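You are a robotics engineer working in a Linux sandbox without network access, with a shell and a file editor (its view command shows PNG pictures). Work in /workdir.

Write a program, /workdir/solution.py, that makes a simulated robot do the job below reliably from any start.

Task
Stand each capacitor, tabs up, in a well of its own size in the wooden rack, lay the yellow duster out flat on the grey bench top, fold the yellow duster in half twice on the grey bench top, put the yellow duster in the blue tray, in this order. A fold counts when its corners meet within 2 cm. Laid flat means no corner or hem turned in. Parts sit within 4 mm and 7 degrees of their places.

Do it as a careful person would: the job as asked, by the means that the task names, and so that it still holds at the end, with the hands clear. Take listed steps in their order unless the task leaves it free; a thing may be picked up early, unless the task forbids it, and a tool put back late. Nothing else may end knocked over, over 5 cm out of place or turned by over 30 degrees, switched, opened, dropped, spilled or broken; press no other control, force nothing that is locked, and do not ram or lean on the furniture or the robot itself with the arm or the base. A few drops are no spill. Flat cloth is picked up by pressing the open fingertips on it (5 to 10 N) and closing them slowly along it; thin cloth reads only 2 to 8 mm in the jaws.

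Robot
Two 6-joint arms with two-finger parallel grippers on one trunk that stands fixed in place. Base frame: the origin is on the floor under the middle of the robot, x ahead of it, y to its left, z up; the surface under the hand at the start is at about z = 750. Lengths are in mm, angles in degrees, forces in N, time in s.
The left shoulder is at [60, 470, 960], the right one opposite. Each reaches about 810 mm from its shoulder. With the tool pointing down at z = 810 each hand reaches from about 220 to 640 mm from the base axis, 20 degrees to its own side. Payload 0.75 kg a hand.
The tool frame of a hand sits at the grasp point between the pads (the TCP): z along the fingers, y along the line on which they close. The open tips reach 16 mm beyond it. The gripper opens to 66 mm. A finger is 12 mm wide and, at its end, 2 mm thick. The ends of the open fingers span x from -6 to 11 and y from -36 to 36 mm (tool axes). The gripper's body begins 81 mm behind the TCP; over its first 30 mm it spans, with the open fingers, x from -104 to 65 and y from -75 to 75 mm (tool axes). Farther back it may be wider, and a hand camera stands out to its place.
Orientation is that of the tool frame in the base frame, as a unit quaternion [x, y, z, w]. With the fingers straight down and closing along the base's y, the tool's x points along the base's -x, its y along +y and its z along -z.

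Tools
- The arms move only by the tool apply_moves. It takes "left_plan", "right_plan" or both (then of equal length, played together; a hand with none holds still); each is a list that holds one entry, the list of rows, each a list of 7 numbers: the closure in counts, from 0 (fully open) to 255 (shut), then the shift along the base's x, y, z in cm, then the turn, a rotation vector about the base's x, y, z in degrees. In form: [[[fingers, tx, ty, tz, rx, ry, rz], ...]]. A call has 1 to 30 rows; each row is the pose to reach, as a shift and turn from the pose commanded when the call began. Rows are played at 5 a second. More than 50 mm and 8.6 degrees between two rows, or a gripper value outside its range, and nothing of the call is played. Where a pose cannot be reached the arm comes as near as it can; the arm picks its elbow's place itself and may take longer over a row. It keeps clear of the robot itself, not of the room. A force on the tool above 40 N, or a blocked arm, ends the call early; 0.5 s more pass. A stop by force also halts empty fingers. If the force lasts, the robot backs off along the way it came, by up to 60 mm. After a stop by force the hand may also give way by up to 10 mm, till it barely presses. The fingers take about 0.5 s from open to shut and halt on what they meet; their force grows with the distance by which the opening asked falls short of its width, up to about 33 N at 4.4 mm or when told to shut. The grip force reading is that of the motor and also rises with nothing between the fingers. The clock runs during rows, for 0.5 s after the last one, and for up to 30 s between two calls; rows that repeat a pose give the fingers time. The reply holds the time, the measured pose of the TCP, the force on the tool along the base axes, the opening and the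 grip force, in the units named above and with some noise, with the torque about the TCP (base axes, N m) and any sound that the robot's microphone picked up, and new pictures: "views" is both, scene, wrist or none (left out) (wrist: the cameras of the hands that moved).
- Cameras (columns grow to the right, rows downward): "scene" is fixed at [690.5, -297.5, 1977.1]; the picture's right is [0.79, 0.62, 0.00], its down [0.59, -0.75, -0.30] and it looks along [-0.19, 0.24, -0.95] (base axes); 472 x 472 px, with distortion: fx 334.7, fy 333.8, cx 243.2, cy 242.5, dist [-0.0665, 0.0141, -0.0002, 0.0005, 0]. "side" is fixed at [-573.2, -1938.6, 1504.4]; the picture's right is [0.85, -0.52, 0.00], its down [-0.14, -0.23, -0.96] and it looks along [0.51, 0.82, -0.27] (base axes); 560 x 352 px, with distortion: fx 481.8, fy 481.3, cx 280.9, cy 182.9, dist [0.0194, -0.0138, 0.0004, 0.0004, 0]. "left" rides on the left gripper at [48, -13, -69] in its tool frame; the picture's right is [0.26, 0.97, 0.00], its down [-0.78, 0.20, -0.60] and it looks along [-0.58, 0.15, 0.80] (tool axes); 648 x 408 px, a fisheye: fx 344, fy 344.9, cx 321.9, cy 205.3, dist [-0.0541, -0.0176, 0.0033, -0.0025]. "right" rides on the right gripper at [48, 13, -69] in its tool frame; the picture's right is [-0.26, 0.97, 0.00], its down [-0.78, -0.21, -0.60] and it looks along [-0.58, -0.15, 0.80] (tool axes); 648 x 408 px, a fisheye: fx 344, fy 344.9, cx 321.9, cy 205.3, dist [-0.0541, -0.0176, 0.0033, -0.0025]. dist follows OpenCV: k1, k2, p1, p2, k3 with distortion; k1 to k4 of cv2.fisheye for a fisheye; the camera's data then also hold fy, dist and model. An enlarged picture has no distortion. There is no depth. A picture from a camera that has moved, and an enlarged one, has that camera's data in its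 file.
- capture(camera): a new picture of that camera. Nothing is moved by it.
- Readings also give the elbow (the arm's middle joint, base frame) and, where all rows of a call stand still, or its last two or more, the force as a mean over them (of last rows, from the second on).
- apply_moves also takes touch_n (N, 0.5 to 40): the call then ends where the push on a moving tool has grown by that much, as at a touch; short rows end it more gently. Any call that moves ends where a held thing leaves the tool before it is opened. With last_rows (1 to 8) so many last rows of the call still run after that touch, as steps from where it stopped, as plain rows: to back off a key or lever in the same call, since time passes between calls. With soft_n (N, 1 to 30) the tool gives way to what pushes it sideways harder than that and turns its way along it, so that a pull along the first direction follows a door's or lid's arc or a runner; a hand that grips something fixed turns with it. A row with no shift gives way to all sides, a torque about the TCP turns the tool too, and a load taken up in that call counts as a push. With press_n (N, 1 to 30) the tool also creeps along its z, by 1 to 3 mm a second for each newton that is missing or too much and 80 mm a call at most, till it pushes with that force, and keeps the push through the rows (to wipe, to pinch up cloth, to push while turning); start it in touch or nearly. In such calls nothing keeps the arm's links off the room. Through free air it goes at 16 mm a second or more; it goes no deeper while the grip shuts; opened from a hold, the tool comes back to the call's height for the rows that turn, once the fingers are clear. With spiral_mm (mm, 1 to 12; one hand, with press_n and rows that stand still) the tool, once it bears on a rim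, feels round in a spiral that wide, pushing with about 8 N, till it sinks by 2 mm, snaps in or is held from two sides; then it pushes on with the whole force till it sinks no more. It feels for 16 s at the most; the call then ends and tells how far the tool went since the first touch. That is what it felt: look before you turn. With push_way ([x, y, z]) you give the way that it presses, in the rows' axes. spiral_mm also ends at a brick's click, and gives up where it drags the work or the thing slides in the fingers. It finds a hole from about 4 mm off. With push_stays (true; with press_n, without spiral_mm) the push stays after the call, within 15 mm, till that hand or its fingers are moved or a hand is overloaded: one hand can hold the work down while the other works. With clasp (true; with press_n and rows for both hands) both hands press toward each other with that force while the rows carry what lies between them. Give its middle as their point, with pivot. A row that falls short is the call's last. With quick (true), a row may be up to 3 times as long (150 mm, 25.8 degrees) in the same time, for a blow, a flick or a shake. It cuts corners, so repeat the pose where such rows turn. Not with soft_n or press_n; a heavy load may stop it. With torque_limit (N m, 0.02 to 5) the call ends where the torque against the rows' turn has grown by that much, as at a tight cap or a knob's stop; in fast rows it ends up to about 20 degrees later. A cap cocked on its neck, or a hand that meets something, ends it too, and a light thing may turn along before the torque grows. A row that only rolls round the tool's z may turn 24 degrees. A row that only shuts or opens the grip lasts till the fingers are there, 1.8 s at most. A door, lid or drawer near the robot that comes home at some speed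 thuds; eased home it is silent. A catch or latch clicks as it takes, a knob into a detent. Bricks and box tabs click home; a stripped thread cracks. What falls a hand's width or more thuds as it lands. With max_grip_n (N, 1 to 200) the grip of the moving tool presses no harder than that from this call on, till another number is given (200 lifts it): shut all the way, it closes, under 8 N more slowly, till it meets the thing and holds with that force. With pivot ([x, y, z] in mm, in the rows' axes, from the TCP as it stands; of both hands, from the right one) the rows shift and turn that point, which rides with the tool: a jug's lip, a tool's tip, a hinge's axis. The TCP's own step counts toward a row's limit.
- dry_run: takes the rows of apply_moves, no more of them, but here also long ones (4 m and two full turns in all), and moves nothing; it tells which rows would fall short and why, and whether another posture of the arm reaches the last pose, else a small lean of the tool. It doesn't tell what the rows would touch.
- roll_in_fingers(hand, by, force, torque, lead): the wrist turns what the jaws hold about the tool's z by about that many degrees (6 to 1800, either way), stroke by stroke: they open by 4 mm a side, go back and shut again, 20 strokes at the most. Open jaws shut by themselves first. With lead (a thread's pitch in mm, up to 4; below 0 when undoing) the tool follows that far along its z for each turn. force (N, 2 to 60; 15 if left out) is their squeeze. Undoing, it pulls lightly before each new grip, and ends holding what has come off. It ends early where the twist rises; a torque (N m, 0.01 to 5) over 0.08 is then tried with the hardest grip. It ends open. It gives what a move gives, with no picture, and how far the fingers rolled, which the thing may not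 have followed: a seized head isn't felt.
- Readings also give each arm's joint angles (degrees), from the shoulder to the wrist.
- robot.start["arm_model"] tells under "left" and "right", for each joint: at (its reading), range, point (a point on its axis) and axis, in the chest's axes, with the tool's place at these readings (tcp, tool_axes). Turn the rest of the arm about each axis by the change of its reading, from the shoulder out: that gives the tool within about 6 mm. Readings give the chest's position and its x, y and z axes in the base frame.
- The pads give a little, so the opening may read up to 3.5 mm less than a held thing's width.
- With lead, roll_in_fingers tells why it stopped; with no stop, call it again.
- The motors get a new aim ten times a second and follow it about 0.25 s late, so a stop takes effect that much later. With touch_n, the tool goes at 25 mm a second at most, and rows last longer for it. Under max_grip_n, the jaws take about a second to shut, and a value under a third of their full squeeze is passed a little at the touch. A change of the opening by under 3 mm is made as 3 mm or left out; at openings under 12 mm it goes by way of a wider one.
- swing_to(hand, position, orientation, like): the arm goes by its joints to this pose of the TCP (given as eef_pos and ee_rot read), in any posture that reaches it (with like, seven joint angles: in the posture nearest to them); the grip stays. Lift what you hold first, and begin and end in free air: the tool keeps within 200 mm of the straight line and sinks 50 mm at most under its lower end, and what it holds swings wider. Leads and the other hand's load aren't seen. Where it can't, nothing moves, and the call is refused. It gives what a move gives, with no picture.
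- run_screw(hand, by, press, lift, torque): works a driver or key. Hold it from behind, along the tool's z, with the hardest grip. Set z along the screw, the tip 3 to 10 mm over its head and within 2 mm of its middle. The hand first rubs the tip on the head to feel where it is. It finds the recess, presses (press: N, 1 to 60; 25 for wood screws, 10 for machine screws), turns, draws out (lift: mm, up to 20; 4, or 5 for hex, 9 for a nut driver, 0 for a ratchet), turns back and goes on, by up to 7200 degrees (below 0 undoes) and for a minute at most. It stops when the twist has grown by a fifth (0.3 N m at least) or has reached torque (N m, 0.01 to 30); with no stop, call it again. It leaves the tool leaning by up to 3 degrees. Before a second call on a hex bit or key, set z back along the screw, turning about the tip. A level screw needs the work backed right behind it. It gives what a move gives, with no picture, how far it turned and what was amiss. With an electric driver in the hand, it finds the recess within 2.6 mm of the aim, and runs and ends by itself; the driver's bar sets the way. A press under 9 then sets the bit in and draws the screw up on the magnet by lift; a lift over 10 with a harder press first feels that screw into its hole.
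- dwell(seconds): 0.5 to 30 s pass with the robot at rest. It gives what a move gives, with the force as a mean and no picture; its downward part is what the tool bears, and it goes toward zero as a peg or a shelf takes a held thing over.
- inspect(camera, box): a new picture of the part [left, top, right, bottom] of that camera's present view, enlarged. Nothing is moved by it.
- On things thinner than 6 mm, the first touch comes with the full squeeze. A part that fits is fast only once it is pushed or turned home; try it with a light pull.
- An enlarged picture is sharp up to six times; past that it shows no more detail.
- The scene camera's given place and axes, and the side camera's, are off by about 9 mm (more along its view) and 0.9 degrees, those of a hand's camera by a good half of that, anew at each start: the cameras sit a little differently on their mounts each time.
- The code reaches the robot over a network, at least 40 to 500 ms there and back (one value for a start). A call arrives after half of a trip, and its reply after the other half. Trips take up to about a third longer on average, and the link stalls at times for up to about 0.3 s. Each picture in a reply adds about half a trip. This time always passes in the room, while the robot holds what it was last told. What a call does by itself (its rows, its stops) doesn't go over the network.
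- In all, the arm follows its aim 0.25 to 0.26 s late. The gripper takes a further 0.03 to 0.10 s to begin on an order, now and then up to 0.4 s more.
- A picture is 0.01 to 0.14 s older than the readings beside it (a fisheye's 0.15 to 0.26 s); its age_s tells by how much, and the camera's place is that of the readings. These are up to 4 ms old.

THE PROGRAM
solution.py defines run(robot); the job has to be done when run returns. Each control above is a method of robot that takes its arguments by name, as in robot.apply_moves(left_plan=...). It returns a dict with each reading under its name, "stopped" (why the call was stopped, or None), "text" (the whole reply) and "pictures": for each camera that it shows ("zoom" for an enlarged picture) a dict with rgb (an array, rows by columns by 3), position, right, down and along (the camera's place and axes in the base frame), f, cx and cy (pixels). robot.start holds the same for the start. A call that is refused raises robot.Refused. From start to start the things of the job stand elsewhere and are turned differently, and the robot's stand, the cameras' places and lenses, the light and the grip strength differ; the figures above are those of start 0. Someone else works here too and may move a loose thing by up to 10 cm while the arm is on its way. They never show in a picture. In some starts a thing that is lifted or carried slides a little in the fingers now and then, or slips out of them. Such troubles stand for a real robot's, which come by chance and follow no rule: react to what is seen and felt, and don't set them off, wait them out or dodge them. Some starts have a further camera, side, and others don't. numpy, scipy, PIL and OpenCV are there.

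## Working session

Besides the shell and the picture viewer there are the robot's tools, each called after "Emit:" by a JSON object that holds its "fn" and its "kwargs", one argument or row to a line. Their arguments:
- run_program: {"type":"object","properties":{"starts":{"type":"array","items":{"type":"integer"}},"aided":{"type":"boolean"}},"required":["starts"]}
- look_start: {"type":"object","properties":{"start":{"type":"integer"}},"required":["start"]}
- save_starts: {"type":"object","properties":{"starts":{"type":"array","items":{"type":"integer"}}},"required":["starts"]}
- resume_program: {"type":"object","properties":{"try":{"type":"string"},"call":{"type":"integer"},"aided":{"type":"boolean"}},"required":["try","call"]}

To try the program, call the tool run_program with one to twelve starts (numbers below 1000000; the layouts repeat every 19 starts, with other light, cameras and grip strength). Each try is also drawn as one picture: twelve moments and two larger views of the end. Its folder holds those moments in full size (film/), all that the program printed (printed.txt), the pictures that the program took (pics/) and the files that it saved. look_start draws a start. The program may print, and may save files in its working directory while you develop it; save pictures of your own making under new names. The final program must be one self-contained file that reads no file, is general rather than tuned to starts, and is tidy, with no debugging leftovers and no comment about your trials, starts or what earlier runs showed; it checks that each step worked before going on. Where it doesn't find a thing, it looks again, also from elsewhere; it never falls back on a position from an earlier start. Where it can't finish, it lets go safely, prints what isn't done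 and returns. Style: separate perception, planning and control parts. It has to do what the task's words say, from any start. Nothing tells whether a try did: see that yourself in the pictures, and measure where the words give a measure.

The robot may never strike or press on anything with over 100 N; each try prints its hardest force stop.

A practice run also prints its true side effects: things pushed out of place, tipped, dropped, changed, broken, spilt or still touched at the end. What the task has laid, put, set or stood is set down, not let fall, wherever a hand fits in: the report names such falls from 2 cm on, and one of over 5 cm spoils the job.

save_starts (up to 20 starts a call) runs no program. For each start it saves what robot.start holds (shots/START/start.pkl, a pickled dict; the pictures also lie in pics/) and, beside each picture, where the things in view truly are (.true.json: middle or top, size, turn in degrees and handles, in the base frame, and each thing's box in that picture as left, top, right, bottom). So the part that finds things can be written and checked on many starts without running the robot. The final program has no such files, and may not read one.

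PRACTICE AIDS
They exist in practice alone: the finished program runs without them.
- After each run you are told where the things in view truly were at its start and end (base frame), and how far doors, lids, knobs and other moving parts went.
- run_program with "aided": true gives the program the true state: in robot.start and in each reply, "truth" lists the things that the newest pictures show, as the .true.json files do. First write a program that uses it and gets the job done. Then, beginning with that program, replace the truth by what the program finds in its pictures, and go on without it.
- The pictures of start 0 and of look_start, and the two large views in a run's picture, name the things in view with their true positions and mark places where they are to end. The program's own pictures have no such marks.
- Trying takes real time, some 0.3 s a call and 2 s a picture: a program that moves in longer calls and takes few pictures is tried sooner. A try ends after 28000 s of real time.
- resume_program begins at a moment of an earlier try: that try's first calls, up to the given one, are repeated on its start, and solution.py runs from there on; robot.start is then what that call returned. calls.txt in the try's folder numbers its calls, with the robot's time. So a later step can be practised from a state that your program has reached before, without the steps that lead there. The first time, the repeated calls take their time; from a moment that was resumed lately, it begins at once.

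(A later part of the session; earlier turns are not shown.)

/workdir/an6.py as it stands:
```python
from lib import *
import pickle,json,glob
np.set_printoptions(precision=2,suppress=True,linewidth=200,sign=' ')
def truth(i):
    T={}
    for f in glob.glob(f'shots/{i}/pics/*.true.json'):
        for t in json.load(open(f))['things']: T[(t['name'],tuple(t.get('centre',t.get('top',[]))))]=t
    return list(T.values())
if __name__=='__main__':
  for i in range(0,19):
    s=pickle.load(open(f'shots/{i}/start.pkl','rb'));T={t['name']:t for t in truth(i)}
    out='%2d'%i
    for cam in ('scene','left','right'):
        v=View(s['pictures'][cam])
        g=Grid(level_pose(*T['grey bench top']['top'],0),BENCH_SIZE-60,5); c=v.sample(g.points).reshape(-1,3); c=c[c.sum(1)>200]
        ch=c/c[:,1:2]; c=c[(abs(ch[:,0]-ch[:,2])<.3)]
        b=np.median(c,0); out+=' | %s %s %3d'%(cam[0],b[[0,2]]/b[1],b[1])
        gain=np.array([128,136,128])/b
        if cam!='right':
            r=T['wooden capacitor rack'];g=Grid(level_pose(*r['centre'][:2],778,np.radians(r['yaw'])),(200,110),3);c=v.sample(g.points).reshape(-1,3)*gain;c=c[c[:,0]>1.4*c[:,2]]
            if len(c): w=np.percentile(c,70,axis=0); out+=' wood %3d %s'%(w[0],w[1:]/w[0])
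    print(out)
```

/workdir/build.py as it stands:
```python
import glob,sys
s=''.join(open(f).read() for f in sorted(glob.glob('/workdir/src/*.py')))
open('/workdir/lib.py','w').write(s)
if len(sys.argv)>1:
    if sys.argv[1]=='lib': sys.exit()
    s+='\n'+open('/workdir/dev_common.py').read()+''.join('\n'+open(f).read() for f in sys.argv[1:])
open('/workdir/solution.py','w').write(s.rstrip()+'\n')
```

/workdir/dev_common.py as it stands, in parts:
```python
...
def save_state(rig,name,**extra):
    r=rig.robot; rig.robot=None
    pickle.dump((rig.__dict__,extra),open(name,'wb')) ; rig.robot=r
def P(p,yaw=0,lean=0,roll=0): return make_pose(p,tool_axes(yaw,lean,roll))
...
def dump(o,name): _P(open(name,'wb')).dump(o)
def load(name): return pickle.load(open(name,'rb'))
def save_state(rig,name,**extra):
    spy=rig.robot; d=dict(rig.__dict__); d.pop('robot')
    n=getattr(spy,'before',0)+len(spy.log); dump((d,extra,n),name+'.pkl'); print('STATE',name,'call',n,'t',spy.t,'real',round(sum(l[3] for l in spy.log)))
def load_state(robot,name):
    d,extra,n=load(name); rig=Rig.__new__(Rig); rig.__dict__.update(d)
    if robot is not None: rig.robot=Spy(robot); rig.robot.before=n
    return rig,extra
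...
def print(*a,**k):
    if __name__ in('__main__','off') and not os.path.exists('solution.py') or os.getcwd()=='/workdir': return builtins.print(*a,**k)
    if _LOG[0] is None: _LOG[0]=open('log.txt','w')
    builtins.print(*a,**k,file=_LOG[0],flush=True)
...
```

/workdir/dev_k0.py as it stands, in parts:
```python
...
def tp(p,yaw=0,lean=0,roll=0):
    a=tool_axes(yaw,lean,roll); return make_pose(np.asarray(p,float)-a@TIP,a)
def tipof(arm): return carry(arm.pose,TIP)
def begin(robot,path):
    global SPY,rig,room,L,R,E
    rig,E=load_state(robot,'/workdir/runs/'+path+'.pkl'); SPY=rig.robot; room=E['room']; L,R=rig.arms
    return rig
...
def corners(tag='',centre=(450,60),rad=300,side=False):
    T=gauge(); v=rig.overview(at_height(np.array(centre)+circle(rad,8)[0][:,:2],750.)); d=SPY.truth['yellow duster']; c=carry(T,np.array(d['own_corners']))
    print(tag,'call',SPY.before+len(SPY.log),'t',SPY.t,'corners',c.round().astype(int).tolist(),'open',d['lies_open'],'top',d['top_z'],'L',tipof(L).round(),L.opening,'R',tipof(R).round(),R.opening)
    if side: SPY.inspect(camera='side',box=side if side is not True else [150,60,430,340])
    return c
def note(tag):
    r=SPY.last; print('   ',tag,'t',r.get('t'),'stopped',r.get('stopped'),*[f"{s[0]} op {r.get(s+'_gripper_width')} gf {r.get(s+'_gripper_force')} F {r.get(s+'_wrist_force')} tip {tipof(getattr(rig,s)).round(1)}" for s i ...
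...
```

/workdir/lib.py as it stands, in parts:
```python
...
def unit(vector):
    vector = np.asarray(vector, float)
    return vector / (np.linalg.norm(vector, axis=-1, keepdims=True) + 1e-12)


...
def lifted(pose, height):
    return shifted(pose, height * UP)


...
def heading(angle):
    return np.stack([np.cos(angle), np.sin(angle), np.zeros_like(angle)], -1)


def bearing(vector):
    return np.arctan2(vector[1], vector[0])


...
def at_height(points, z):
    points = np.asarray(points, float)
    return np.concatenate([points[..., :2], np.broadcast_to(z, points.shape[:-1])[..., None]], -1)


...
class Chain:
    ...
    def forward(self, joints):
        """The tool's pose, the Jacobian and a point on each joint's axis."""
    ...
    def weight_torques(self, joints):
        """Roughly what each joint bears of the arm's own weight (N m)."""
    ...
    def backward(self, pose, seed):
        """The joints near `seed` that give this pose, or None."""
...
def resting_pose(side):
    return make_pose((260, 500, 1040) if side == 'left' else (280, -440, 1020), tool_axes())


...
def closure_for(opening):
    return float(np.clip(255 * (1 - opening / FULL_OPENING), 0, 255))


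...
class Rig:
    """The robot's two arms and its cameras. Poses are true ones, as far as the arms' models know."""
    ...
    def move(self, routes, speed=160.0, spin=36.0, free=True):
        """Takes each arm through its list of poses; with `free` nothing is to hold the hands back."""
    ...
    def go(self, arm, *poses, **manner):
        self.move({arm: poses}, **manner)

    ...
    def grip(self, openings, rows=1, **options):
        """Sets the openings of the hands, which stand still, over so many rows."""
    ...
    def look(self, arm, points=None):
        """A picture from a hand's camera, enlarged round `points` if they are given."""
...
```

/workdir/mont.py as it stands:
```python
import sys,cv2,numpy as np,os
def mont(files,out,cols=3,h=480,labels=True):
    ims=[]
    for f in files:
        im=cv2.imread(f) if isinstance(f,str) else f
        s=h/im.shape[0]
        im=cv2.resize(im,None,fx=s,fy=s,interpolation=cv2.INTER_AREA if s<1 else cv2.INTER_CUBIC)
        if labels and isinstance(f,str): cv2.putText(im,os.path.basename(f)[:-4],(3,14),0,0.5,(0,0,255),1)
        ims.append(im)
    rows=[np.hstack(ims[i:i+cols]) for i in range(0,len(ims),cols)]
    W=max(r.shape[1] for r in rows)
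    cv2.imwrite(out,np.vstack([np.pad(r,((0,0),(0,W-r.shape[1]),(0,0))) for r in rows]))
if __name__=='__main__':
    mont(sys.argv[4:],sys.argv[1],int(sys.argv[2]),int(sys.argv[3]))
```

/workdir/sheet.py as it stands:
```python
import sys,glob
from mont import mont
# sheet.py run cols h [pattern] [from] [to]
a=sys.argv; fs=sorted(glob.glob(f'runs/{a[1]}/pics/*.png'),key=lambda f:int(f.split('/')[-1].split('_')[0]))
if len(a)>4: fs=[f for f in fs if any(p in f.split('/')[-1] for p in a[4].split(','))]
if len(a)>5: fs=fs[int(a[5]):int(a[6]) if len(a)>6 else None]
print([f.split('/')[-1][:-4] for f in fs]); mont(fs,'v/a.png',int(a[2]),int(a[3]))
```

View /workdir/v/a.png

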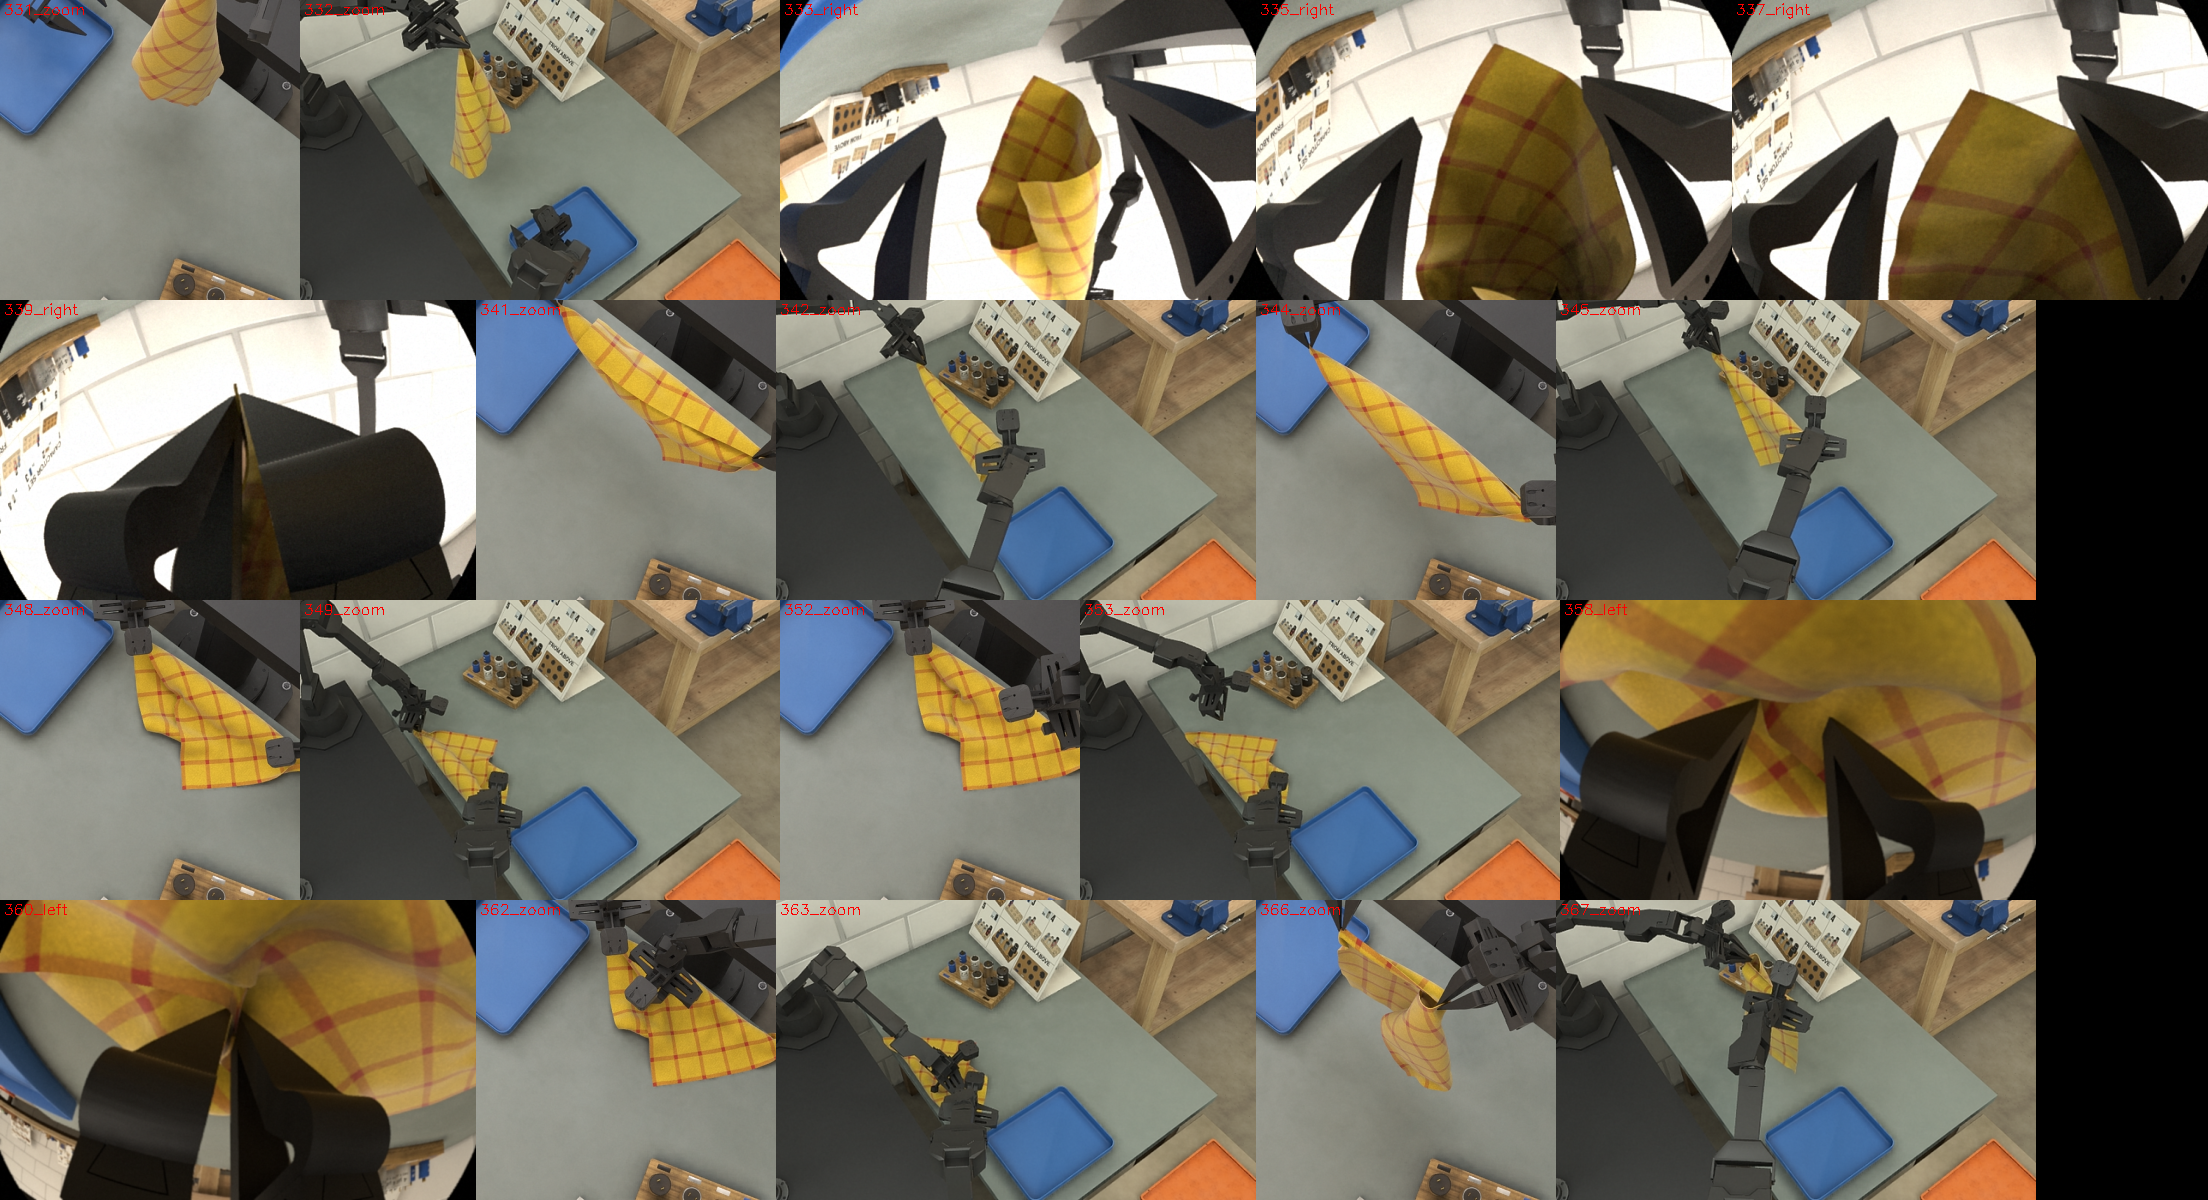

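```bash
cd /workdir
cat >> dev_k0.py <<'E'
PLAYS=[]
_play0=Rig._play
def _play(s,arms,rows,closures=None,**o):
    r=_play0(s,arms,rows,closures,**o)
    for a in arms:
        if a.command is not None: PLAYS.append((a.side,a.model.chain.backward(a.command,a.joints),a.joints,r[a.side+'_wrist_force'],r[a.side+'_wrist_torque']))
    return r
Rig._play=_play
def save(name): save_state(rig,name,**E); dump(PLAYS,'plays.pkl')
E
cat > dev_k3.py <<'E'
def run(robot):
    begin(robot,'014_start13/trail')
    R.closure=0.
    rig.move({L:[tp((350,120,1200),-60,65),tp((350,20,1320),-70,85)],R:[tp((330,-280,980),70,35),P((350,-170,870),95,70)]})
    c=corners('hung'); rig.look(R)
    way=heading(np.radians(95.))
    g=c[3]+(0,0,20)
    rig.go(R,P(g-90*way,95,88),P(g,95,88),speed=90)
    rig.grip({R:0},rows=1); note('closed')
    rig.move({L:[tp((350,200,1270),-60,70),tp((290,310,1020),-55,35)],R:[tp((330,-50,930),85,70),tp((290,-125,1020),55,35)]}); note('both')
    c=corners('taut',side=True)
    rig.move({L:[tp((290,310,975),-55,35),tp((360,310,920),-55,30),tp((430,310,850),-55,25)],R:[tp((290,-115,975),55,35),tp((360,-115,920),55,30),tp((430,-115,850),55,25)]},speed=120)
    c=corners('laid',side=True)
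    k=0 if c[0,0]<c[2,0] else 2
    keep,free,kc,fc=(L,R,1,3) if k==0 else (R,L,3,1)
    p=tipof(free); rig.go(free,tp((p[0]+(20 if free is R else -20),p[1]-np.sign(p[1])*10,775),-55 if free is L else 55,20))
    rig.grip({free:30}); rig.go(free,lifted(free.pose,120))
    c=corners('released',side=True); save('released')
    b=unit(at_height(unit(c[1]-c[k])+unit(c[3]-c[k]),0)); g=c[k]+28*b; y=np.degrees(bearing(b)); print('aim',k,g,y)
    free.closure=closure_for(30); y=y+(30 if free is R else -30)
    rig.go(free,tp(at_height(g,860),y,20)); rig.look(free); rig.go(free,tp(at_height(g,765),y,20))
    for z in (752,747,742,737): rig.go(free,tp(at_height(g,z),y,20),speed=30,free=False); note(z)
    rig.look(free); rig.grip({free:0},rows=4); note('closed'); rig.look(free)
    rig.go(free,tp(at_height(g,800),y,20),free=False)
    c=corners('pinched',side=True)
    m=(tipof(L)+tipof(R))/2
    rig.move({L:[tp((m[0],m[1]+110,950),-40,30),tp((450,130,1160),-30,55),tp((640,140,1140),-25,60)],R:[tp((m[0],m[1]-110,950),50,35),tp((450,-90,1160),30,55),tp((640,-100,1140),25,60)]}); note('both')
    c=corners('edge',side=True); save('edge')
    path=[(640,1115,55),(580,1070,50),(450,940,30),(340,830,15),(290,775,10),(280,760,10)]
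    rig.move({a:[tp((x,20+s*118,z),-s*20,l) for x,z,l in path] for a,s in((L,1),(R,-1))},speed=130); note('down')
    c=corners('down',side=True)
    rig.grip({L:30,R:30}); rig.move({a:[lifted(a.pose,100),resting_pose(a.side)] for a in(L,R)})
    c=corners('flat',side=True); save('flat')
E
python3 build.py dev_k0.py dev_k3.py
```

```text
(no output)
```

Emit:
{"fn": "resume_program", "kwargs": {
  "try": "runs/014_start13",
  "call": 283,
  "aided": true
}}

```text
start 13: the program crashed; ended at 490 s after 16 calls; force stops 0; side effects: duster is still touched; picture: runs/017_start13/film.png
truly, at the start (base frame, mm): wooden capacitor rack middle [621.0, 366.0, 764.0], turned -72.0 degrees; blue capacitor middle [427.0, 353.0, 782.0], turned -123.0 degrees; blue capacitor middle [353.0, 551.0, 782.0], turned -109.0 degrees; white capacitor middle [352.0, 221.0, 785.0], turned -55.0 degrees; white capacitor middle [349.0, 462.0, 785.0], turned -62.0 degrees; silver capacitor middle [417.0, 456.0, 789.0], turned -81.0 degrees; silver capacitor middle [478.0, 445.0, 789.0], turned -80.0 degrees; black capacitor middle [476.0, 505.0, 793.0], turned -93.0 degrees; black capacitor middle [310.0, 282.0, 793.0], turned -96.0 degrees; yellow duster middle [431.0, 66.0, 768.0], its own corners [[517.0, 90.0, 751.0], [569.0, 37.0, 763.0], [298.0, 75.0, 752.0], [399.0, 164.0, 751.0]], 26% lying open; grey bench top top [600.0, 115.0, 750.0], turned 90.0 degrees; duster tray top [450.0, -250.0, 754.0], turned -90.0 degrees; blue tray middle [450.0, -250.0, 765.0], turned -90.0 degrees
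truly, at the end (base frame, mm): wooden capacitor rack middle [622.0, 366.0, 764.0], turned -72.0 degrees; blue capacitor middle [630.0, 461.0, 790.0], turned -113.0 degrees; blue capacitor middle [575.0, 443.0, 790.0], turned -139.0 degrees; white capacitor middle [592.0, 392.0, 793.0], turned -25.0 degrees; white capacitor middle [647.0, 409.0, 793.0], turned -52.0 degrees; silver capacitor middle [608.0, 337.0, 797.0], turned -89.0 degrees; silver capacitor middle [664.0, 354.0, 797.0], turned -111.0 degrees; black capacitor middle [682.0, 296.0, 801.0], turned -73.0 degrees; black capacitor middle [627.0, 278.0, 801.0], turned -117.0 degrees; yellow duster middle [438.0, 134.0, 771.0], its own corners [[407.0, 157.0, 753.0], [429.0, 319.0, 879.0], [536.0, 38.0, 753.0], [494.0, -89.0, 751.0]], 36% lying open; grey bench top top [600.0, 115.0, 750.0], turned 90.0 degrees; duster tray top [450.0, -250.0, 754.0], turned -90.0 degrees; blue tray middle [450.0, -250.0, 765.0], turned -90.0 degrees; leaflet middle [834.0, 385.0, 883.0], turned -90.0 degrees
Traceback (most recent call last):
  File "solution.py", line 1820, in run
    rig.go(free,tp(at_height(g,860),y,20)); rig.look(free); rig.go(free,tp(at_height(g,765),y,20))
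    ~~~~~~^^^^^^^^^^^^^^^^^^^^^^^^^^^^^^^^
  File "solution.py", line 1350, in go
    self.move({arm: poses}, **manner)
    ~~~~~~~~~^^^^^^^^^^^^^^^^^^^^^^^^
  File "solution.py", line 1335, in move
    tracks = [arm.joints_along(poses) for arm, poses in zip(arms, timed)]
              ~~~~~~~~~~~~~~~~^^^^^^^
  File "solution.py", line 1230, in joints_along
    raise Trouble(f'the {self.side} arm does not reach {np.round(pose[:3, 3])}')
<run_path>.Trouble: the right arm does not reach [ 438.   64.  887.]
```

```bash
cd /workdir; cat runs/017_start13/log.txt; tail -5 runs/017_start13/printed.txt; python3 sheet.py 017_start13 5 300 zoom,left,right 1
```

```text
hung call 285 t 469.4 corners [[321, 43, 1059], [347, 41, 1336], [375, 11, 961], [327, 103, 853]] open 0.16 top 1336.0 L [  352.    23.  1319.] 1.6 R [ 347. -158.  862.] 65.9
    closed t 475.9 stopped None l op 1.6 gf 7.7 F [-1.6, 1.3, -3.4] tip [  351.1    22.6  1320.2] r op 1.9 gf 32.9 F [1.8, -0.1, 0.6] tip [ 323.7  118.7  866.7]
    both t 480.2 stopped None l op 1.6 gf 8.0 F [0.8, -3.2, -3.0] tip [  289.7   308.2  1018.6] r op 1.9 gf 32.8 F [-1.5, 0.2, -0.8] tip [ 289.6 -124.1 1020.8]
taut call 290 t 480.2 corners [[328, 157, 810], [289, 313, 1046], [324, -29, 962], [285, -133, 1013]] open 0.28 top 1046.0 L [  290.   308.  1019.] 1.6 R [ 290. -124. 1021.] 1.9
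laid call 293 t 484.3 corners [[415, 147, 758], [431, 314, 878], [469, -19, 790], [425, -124, 844]] open 0.28 top 878.0 L [ 430.  312.  851.] 1.6 R [ 431. -116.  850.] 1.9
released call 298 t 489.8 corners [[409, 153, 753], [431, 315, 879], [538, 34, 753], [496, -93, 751]] open 0.36 top 879.0 L [ 431.  312.  851.] 1.6 R [ 452. -106.  895.] 29.7
STATE released call 299 t 489.8 real 61
aim 0 [ 435.26  143.65  753.  ] -19.769179557702255
    tracks = [arm.joints_along(poses) for arm, poses in zip(arms, timed)]
              ~~~~~~~~~~~~~~~~^^^^^^^
  File "solution.py", line 1230, in joints_along
    raise Trouble(f'the {self.side} arm does not reach {np.round(pose[:3, 3])}')
<run_path>.Trouble: the right arm does not reach [ 438.   64.  887.]
['330_zoom', '331_right', '335_zoom', '336_zoom', '338_zoom', '339_zoom', '344_zoom', '345_zoom']
```

View /workdir/v/a.png

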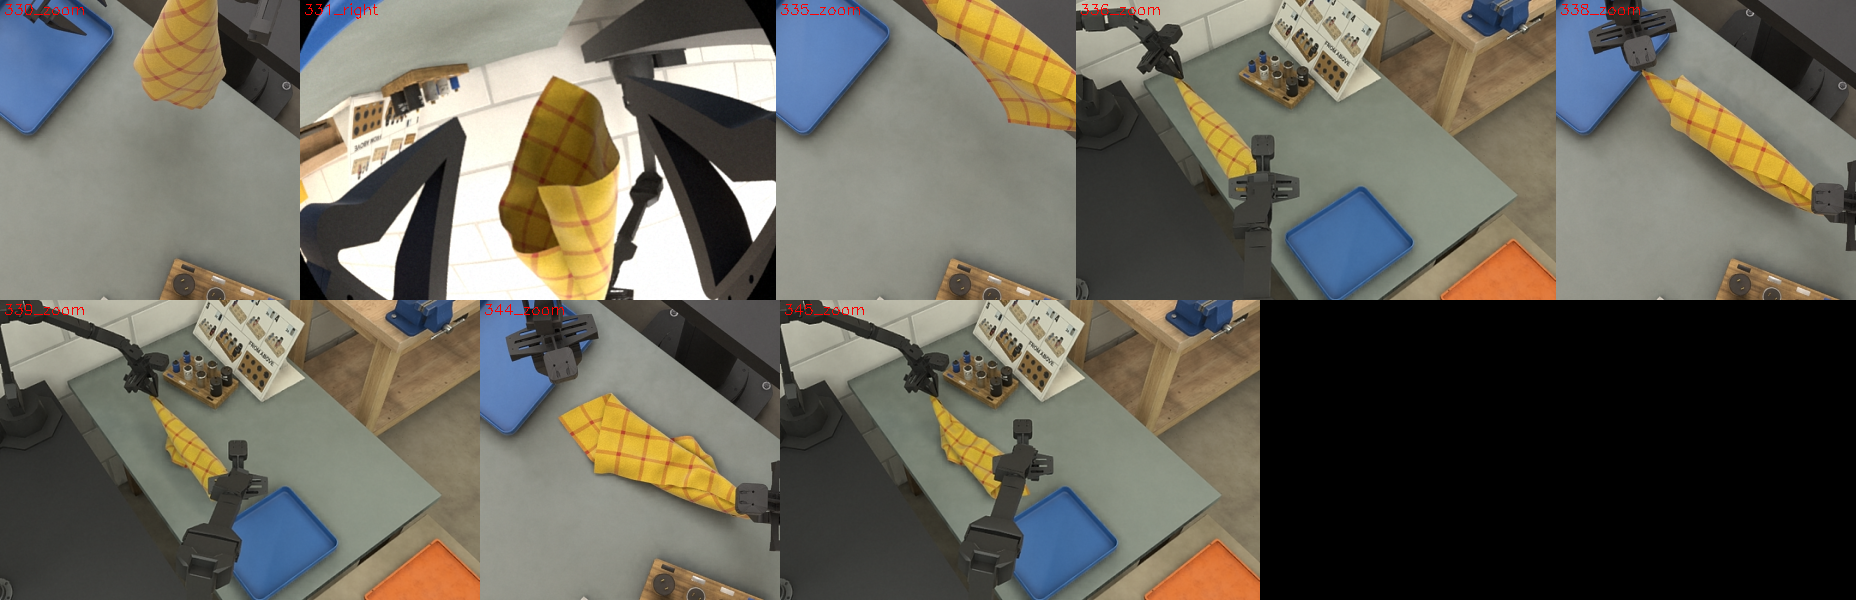

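```bash
cd /workdir
cat >> dev_k0.py <<'E'
def qpinch(spec,opening=30,over=12,rows=4,look=False,hover=50):
    for a in spec: a.closure=closure_for(opening)
    at=lambda z:{a:[tp(at_height(np.asarray(s[0],float)[:2],752+z+5*np.sin(np.radians(abs(s[2])))),*s[1:])] for a,s in spec.items()}
    rig.move(at(hover)); rig.move(at(6),speed=100); rig.move(at(-over),speed=30,free=False); note('pressed')
    if look: [rig.look(a) for a in spec]
    rig.grip({a:0 for a in spec},rows=rows); note('closed')
    if SPY.last['stopped']: print(SPY.last['text'])
    if look: [rig.look(a) for a in spec]
    rig.move(at(15),speed=60,free=False)
E
cat > dev_k4.py <<'E'
def run(robot):
    begin(robot,'016_start13/released')
    c=corners('start')
    b=unit(at_height(unit(c[1]-c[0])+unit(c[3]-c[0]),0)); g=c[0]+30*b
    qpinch({L:(g,-20,10)},look=True)
    rig.move({L:[tp((420,170,900),-30,20),tp((300,230,1040),-40,30)],R:[tp((330,-115,900),40,20),tp((300,-110,1040),40,30)]}); note('both')
    c=corners('long',side=True)
    path=[(290,1015,30),(330,980,25),(410,890,20)]
    rig.move({a:[tp((x,60+s*172,z),-s*40,l) for x,z,l in path] for a,s in((L,1),(R,-1))},speed=120)
    c=corners('partial',side=True)
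    rig.move({L:[tp((430,200,775),-40,15)],R:[tp((500,-112,800),20,20)]},speed=120)
    rig.grip({L:30}); rig.go(L,lifted(L.pose,120))
    c=corners('released',side=True)
    g=c[2]+(22,22,0)
    rig.go(L,tp(at_height(g,880),-60,15)); qpinch({L:(g,-60,15)},look=True)
    c=corners('pinched')
    rig.move({L:[tp((320,-60,900),-50,25),tp((420,100,1140),-30,55),tp((640,140,1140),-25,60)],R:[tp((500,-130,900),20,25),tp((500,-110,1140),25,55),tp((640,-100,1140),25,60)]}); note('both')
    c=corners('edge',side=True); save('edge')
    path=[(640,1115,55),(580,1070,50),(450,940,30),(340,830,15),(290,775,10),(280,760,10)]
    rig.move({a:[tp((x,20+s*118,z),-s*20,l) for x,z,l in path] for a,s in((L,1),(R,-1))},speed=130); note('down')
    c=corners('down',side=True)
    rig.grip({L:30,R:30}); rig.move({a:[lifted(a.pose,100),resting_pose(a.side)] for a in(L,R)})
    c=corners('flat',side=True); save('flat')
E
python3 build.py dev_k0.py dev_k4.py
```

```text
(no output)
```

Emit:
{"fn": "resume_program", "kwargs": {
  "try": "runs/016_start13",
  "call": 307,
  "aided": true
}}

```text
start 13: the program ran to its end; ended at 557 s after 38 calls; force stops 0; side effects: none; picture: runs/018_start13/film.png
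truly, at the start (base frame, mm): wooden capacitor rack middle [621.0, 366.0, 764.0], turned -72.0 degrees; blue capacitor middle [427.0, 353.0, 782.0], turned -123.0 degrees; blue capacitor middle [353.0, 551.0, 782.0], turned -109.0 degrees; white capacitor middle [352.0, 221.0, 785.0], turned -55.0 degrees; white capacitor middle [349.0, 462.0, 785.0], turned -62.0 degrees; silver capacitor middle [417.0, 456.0, 789.0], turned -81.0 degrees; silver capacitor middle [478.0, 445.0, 789.0], turned -80.0 degrees; black capacitor middle [476.0, 505.0, 793.0], turned -93.0 degrees; black capacitor middle [310.0, 282.0, 793.0], turned -96.0 degrees; yellow duster middle [431.0, 66.0, 768.0], its own corners [[517.0, 90.0, 751.0], [569.0, 37.0, 763.0], [298.0, 75.0, 752.0], [399.0, 164.0, 751.0]], 26% lying open; grey bench top top [600.0, 115.0, 750.0], turned 90.0 degrees; duster tray top [450.0, -250.0, 754.0], turned -90.0 degrees; blue tray middle [450.0, -250.0, 765.0], turned -90.0 degrees
truly, at the end (base frame, mm): wooden capacitor rack middle [622.0, 366.0, 764.0], turned -72.0 degrees; blue capacitor middle [630.0, 461.0, 790.0], turned -113.0 degrees; blue capacitor middle [575.0, 443.0, 790.0], turned -139.0 degrees; white capacitor middle [592.0, 392.0, 793.0], turned -25.0 degrees; white capacitor middle [647.0, 409.0, 793.0], turned -52.0 degrees; silver capacitor middle [608.0, 337.0, 797.0], turned -89.0 degrees; silver capacitor middle [664.0, 354.0, 797.0], turned -111.0 degrees; black capacitor middle [682.0, 296.0, 801.0], turned -73.0 degrees; black capacitor middle [627.0, 278.0, 801.0], turned -117.0 degrees; yellow duster middle [408.0, 53.0, 754.0], its own corners [[613.0, -65.0, 751.0], [532.0, 217.0, 760.0], [242.0, 136.0, 716.0], [298.0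, -98.0, 770.0]], 75% lying open; grey bench top top [600.0, 115.0, 750.0], turned 90.0 degrees; duster tray top [450.0, -250.0, 754.0], turned -90.0 degrees; blue tray middle [450.0, -250.0, 765.0], turned -90.0 degrees; wire brush middle [380.0, -750.0, 770.0], turned 160.0 degrees; steel motor plate middle [120.0, -750.0, 753.0], turned 90.0 degrees
```

```bash
cd /workdir; cat runs/018_start13/log.txt; tail -5 runs/018_start13/printed.txt; python3 sheet.py 018_start13 5 300 zoom,left,right 1
```

```text
start call 308 t 494.7 corners [[481, 164, 751], [250, 334, 780], [374, 36, 751], [286, -120, 771]] open 0.5 top 795.0 L [ 330.  199.  936.] 29.7 R [ 290. -115.  776.] 1.6
    pressed t 501.3 stopped None l op 29.7 gf 0.7 F [-11.2, 11.0, 8.2] tip [ 455.8  156.8  753.7] r op 1.6 gf 32.7 F [1.4, 1.9, -0.4] tip [ 290.2 -114.2  776.1]
    closed t 503.9 stopped None l op 2.2 gf 32.6 F [-7.6, 6.2, 8.3] tip [ 456.4  156.5  753.6] r op 1.6 gf 33.0 F [0.1, 1.1, -1.1] tip [ 290.3 -114.2  776.1]
    both t 509.3 stopped None l op 2.2 gf 32.9 F [2.4, -4.4, 0.6] tip [  300.4   228.9  1040.1] r op 1.6 gf 33.2 F [1.9, 4.7, -0.6] tip [ 299.3 -108.2 1037.7]
long call 317 t 509.3 corners [[319, 218, 1050], [288, 286, 792], [293, -89, 765], [297, -112, 1031]] open 0.1 top 1056.0 L [  300.   229.  1040.] 2.2 R [ 299. -108. 1038.] 1.6
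partial call 320 t 513.1 corners [[429, 218, 896], [266, 281, 760], [286, -103, 755], [404, -116, 884]] open 0.48 top 906.0 L [ 409.  231.  890.] 2.2 R [ 407. -112.  891.] 1.6
released call 325 t 519.5 corners [[342, 183, 756], [283, 276, 761], [286, -114, 755], [498, -117, 797]] open 0.66 top 819.0 L [ 432.  201.  895.] 30.0 R [ 502. -115.  803.] 1.6
    pressed t 528.3 stopped None l op 30.0 gf 0.0 F [-1.0, 5.3, 13.4] tip [310.3 -95.9 754. ] r op 1.6 gf 32.8 F [-1.1, -1.5, -1.0] tip [ 503.5 -114.   804.9]
    closed t 535.3 stopped None l op 1.9 gf 17.0 F [-1.3, 2.4, 11.5] tip [309.1 -97.4 754.1] r op 1.6 gf 33.0 F [-1.2, -1.2, 0.3] tip [ 503.7 -113.5  805.4]
pinched call 335 t 537.2 corners [[341, 169, 756], [275, 256, 762], [290, -100, 751], [499, -116, 799]] open 0.66 top 821.0 L [307. -87. 761.] 1.9 R [ 504. -113.  805.] 1.6
    both t 543.0 stopped None l op 1.9 gf 17.0 F [10.7, -6.6, 2.7] tip [  639.8   142.3  1118.4] r op 1.6 gf 33.1 F [-7.9, -6.8, -8.0] tip [ 640.5 -100.7 1135.7]
edge call 337 t 543.0 corners [[643, -125, 794], [600, 163, 775], [625, 145, 1093], [641, -102, 1127]] open 0.09 top 1153.0 L [  640.   142.  1118.] 1.9 R [ 640. -101. 1136.] 1.6
STATE edge call 338 t 543.0 real 123
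    down t 549.0 stopped None l op 1.9 gf 16.7 F [7.8, -9.5, 5.5] tip [ 284.8  137.3  754.9] r op 1.6 gf 32.9 F [-1.9, -6.2, 0.4] tip [283.9 -95.4 762.6]
down call 340 t 549.0 corners [[615, -70, 751], [534, 213, 760], [260, 143, 758], [279, -98, 758]] open 0.75 top 777.0 L [ 285.  137.  755.] 1.9 R [284. -95. 763.] 1.6
flat call 344 t 556.0 corners [[615, -69, 751], [534, 213, 760], [244, 132, 716], [300, -102, 770]] open 0.75 top 776.0 L [  251.   503.  1014.] 29.7 R [ 280. -441. 1005.] 29.7
STATE flat call 345 t 556.0 real 148
['355_zoom', '359_left', '361_left', '364_zoom', '365_zoom', '367_zoom', '368_zoom', '373_zoom', '374_zoom', '379_left', '381_left', '383_zoom', '385_zoom', '386_zoom', '389_zoom', '390_zoom', '393_zoom', '394_zoom']
```

View /workdir/v/a.png

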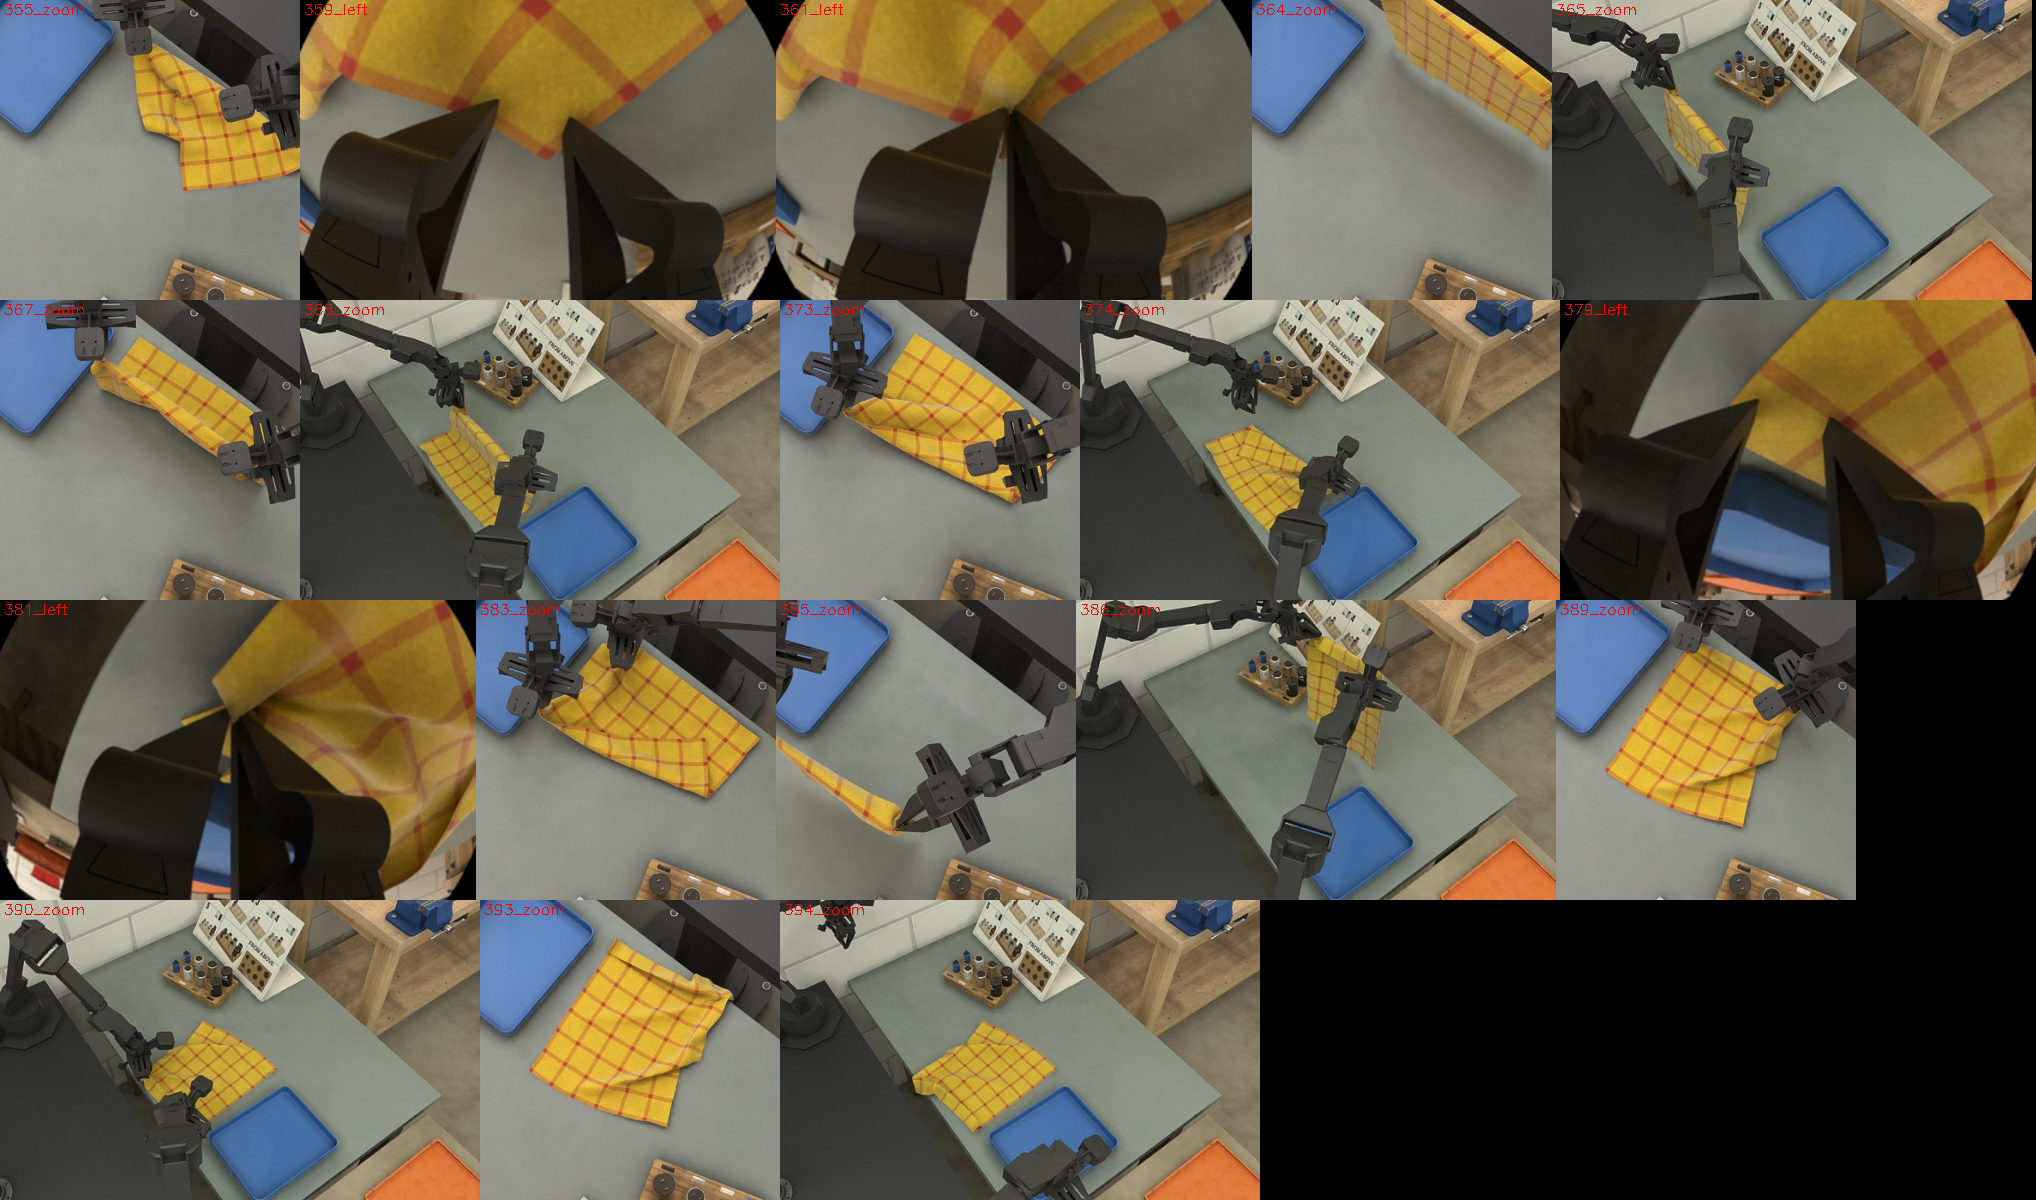

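```bash
cd /workdir && cat > an28.py <<'E'
from off import *
rig,E=load_state(None,'runs/018_start13/flat.pkl')
Pl=load('runs/018_start13/plays.pkl')+load('runs/017_start13/plays.pkl')
X=[];Y=[];G=[]
for side,aim,q,F,T in Pl:
    if aim is None: continue
    arm=getattr(rig,side); J=arm.model.chain.forward(q)[1].copy(); J[:3]/=1000
    tau=J.T@np.r_[F,T]; d=np.degrees(q-aim); X.append(tau);Y.append(d);G.append(arm.model.chain.weight_torques(q))
X,Y,G=map(np.array,(X,Y,G))
for j in range(6):
    A=np.c_[X[:,j],G[:,j],np.ones(len(X))]; c=np.linalg.lstsq(A,Y[:,j],rcond=None)[0]
    print(j,c.round(3).tolist(),'res',np.std(A@c-Y[:,j]).round(3),'tau range',X[:,j].min().round(2),X[:,j].max().round(2),'d range',Y[:,j].min().round(2),Y[:,j].max().round(2))
print(rig.left.friction.terms)
E
python3 an28.py; python3 mont.py v/a.png 2 800 runs/018_start13/pics/393_zoom.png runs/018_start13/pics/383_zoom.png
```

```text
0 [0.233, 0.0, -0.14] res 0.374 tau range -1.52 1.56 d range -1.48 0.48
1 [0.066, 0.05, 0.589] res 0.545 tau range -7.27 3.16 d range -0.02 2.99
2 [0.036, 0.317, -1.176] res 0.637 tau range -6.37 7.06 d range 0.03 3.29
3 [-0.218, 0.671, 0.03] res 0.227 tau range -0.73 0.34 d range -0.57 0.79
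4 [0.117, 0.057, -0.299] res 0.521 tau range -3.92 5.14 d range -1.73 0.43
5 [1.697, 0.0, -0.084] res 0.386 tau range -0.11 0.23 d range -1.45 0.88
[[-1.2   0.    0.22  0.  ]
 [ 0.77  0.09  0.31  0.07]
 [-0.1   0.11 -0.1   0.05]
 [ 0.28  0.01 -0.53  0.01]
 [-1.35  0.03  0.34  0.02]
 [-0.94  0.   -0.03  0.  ]]
```

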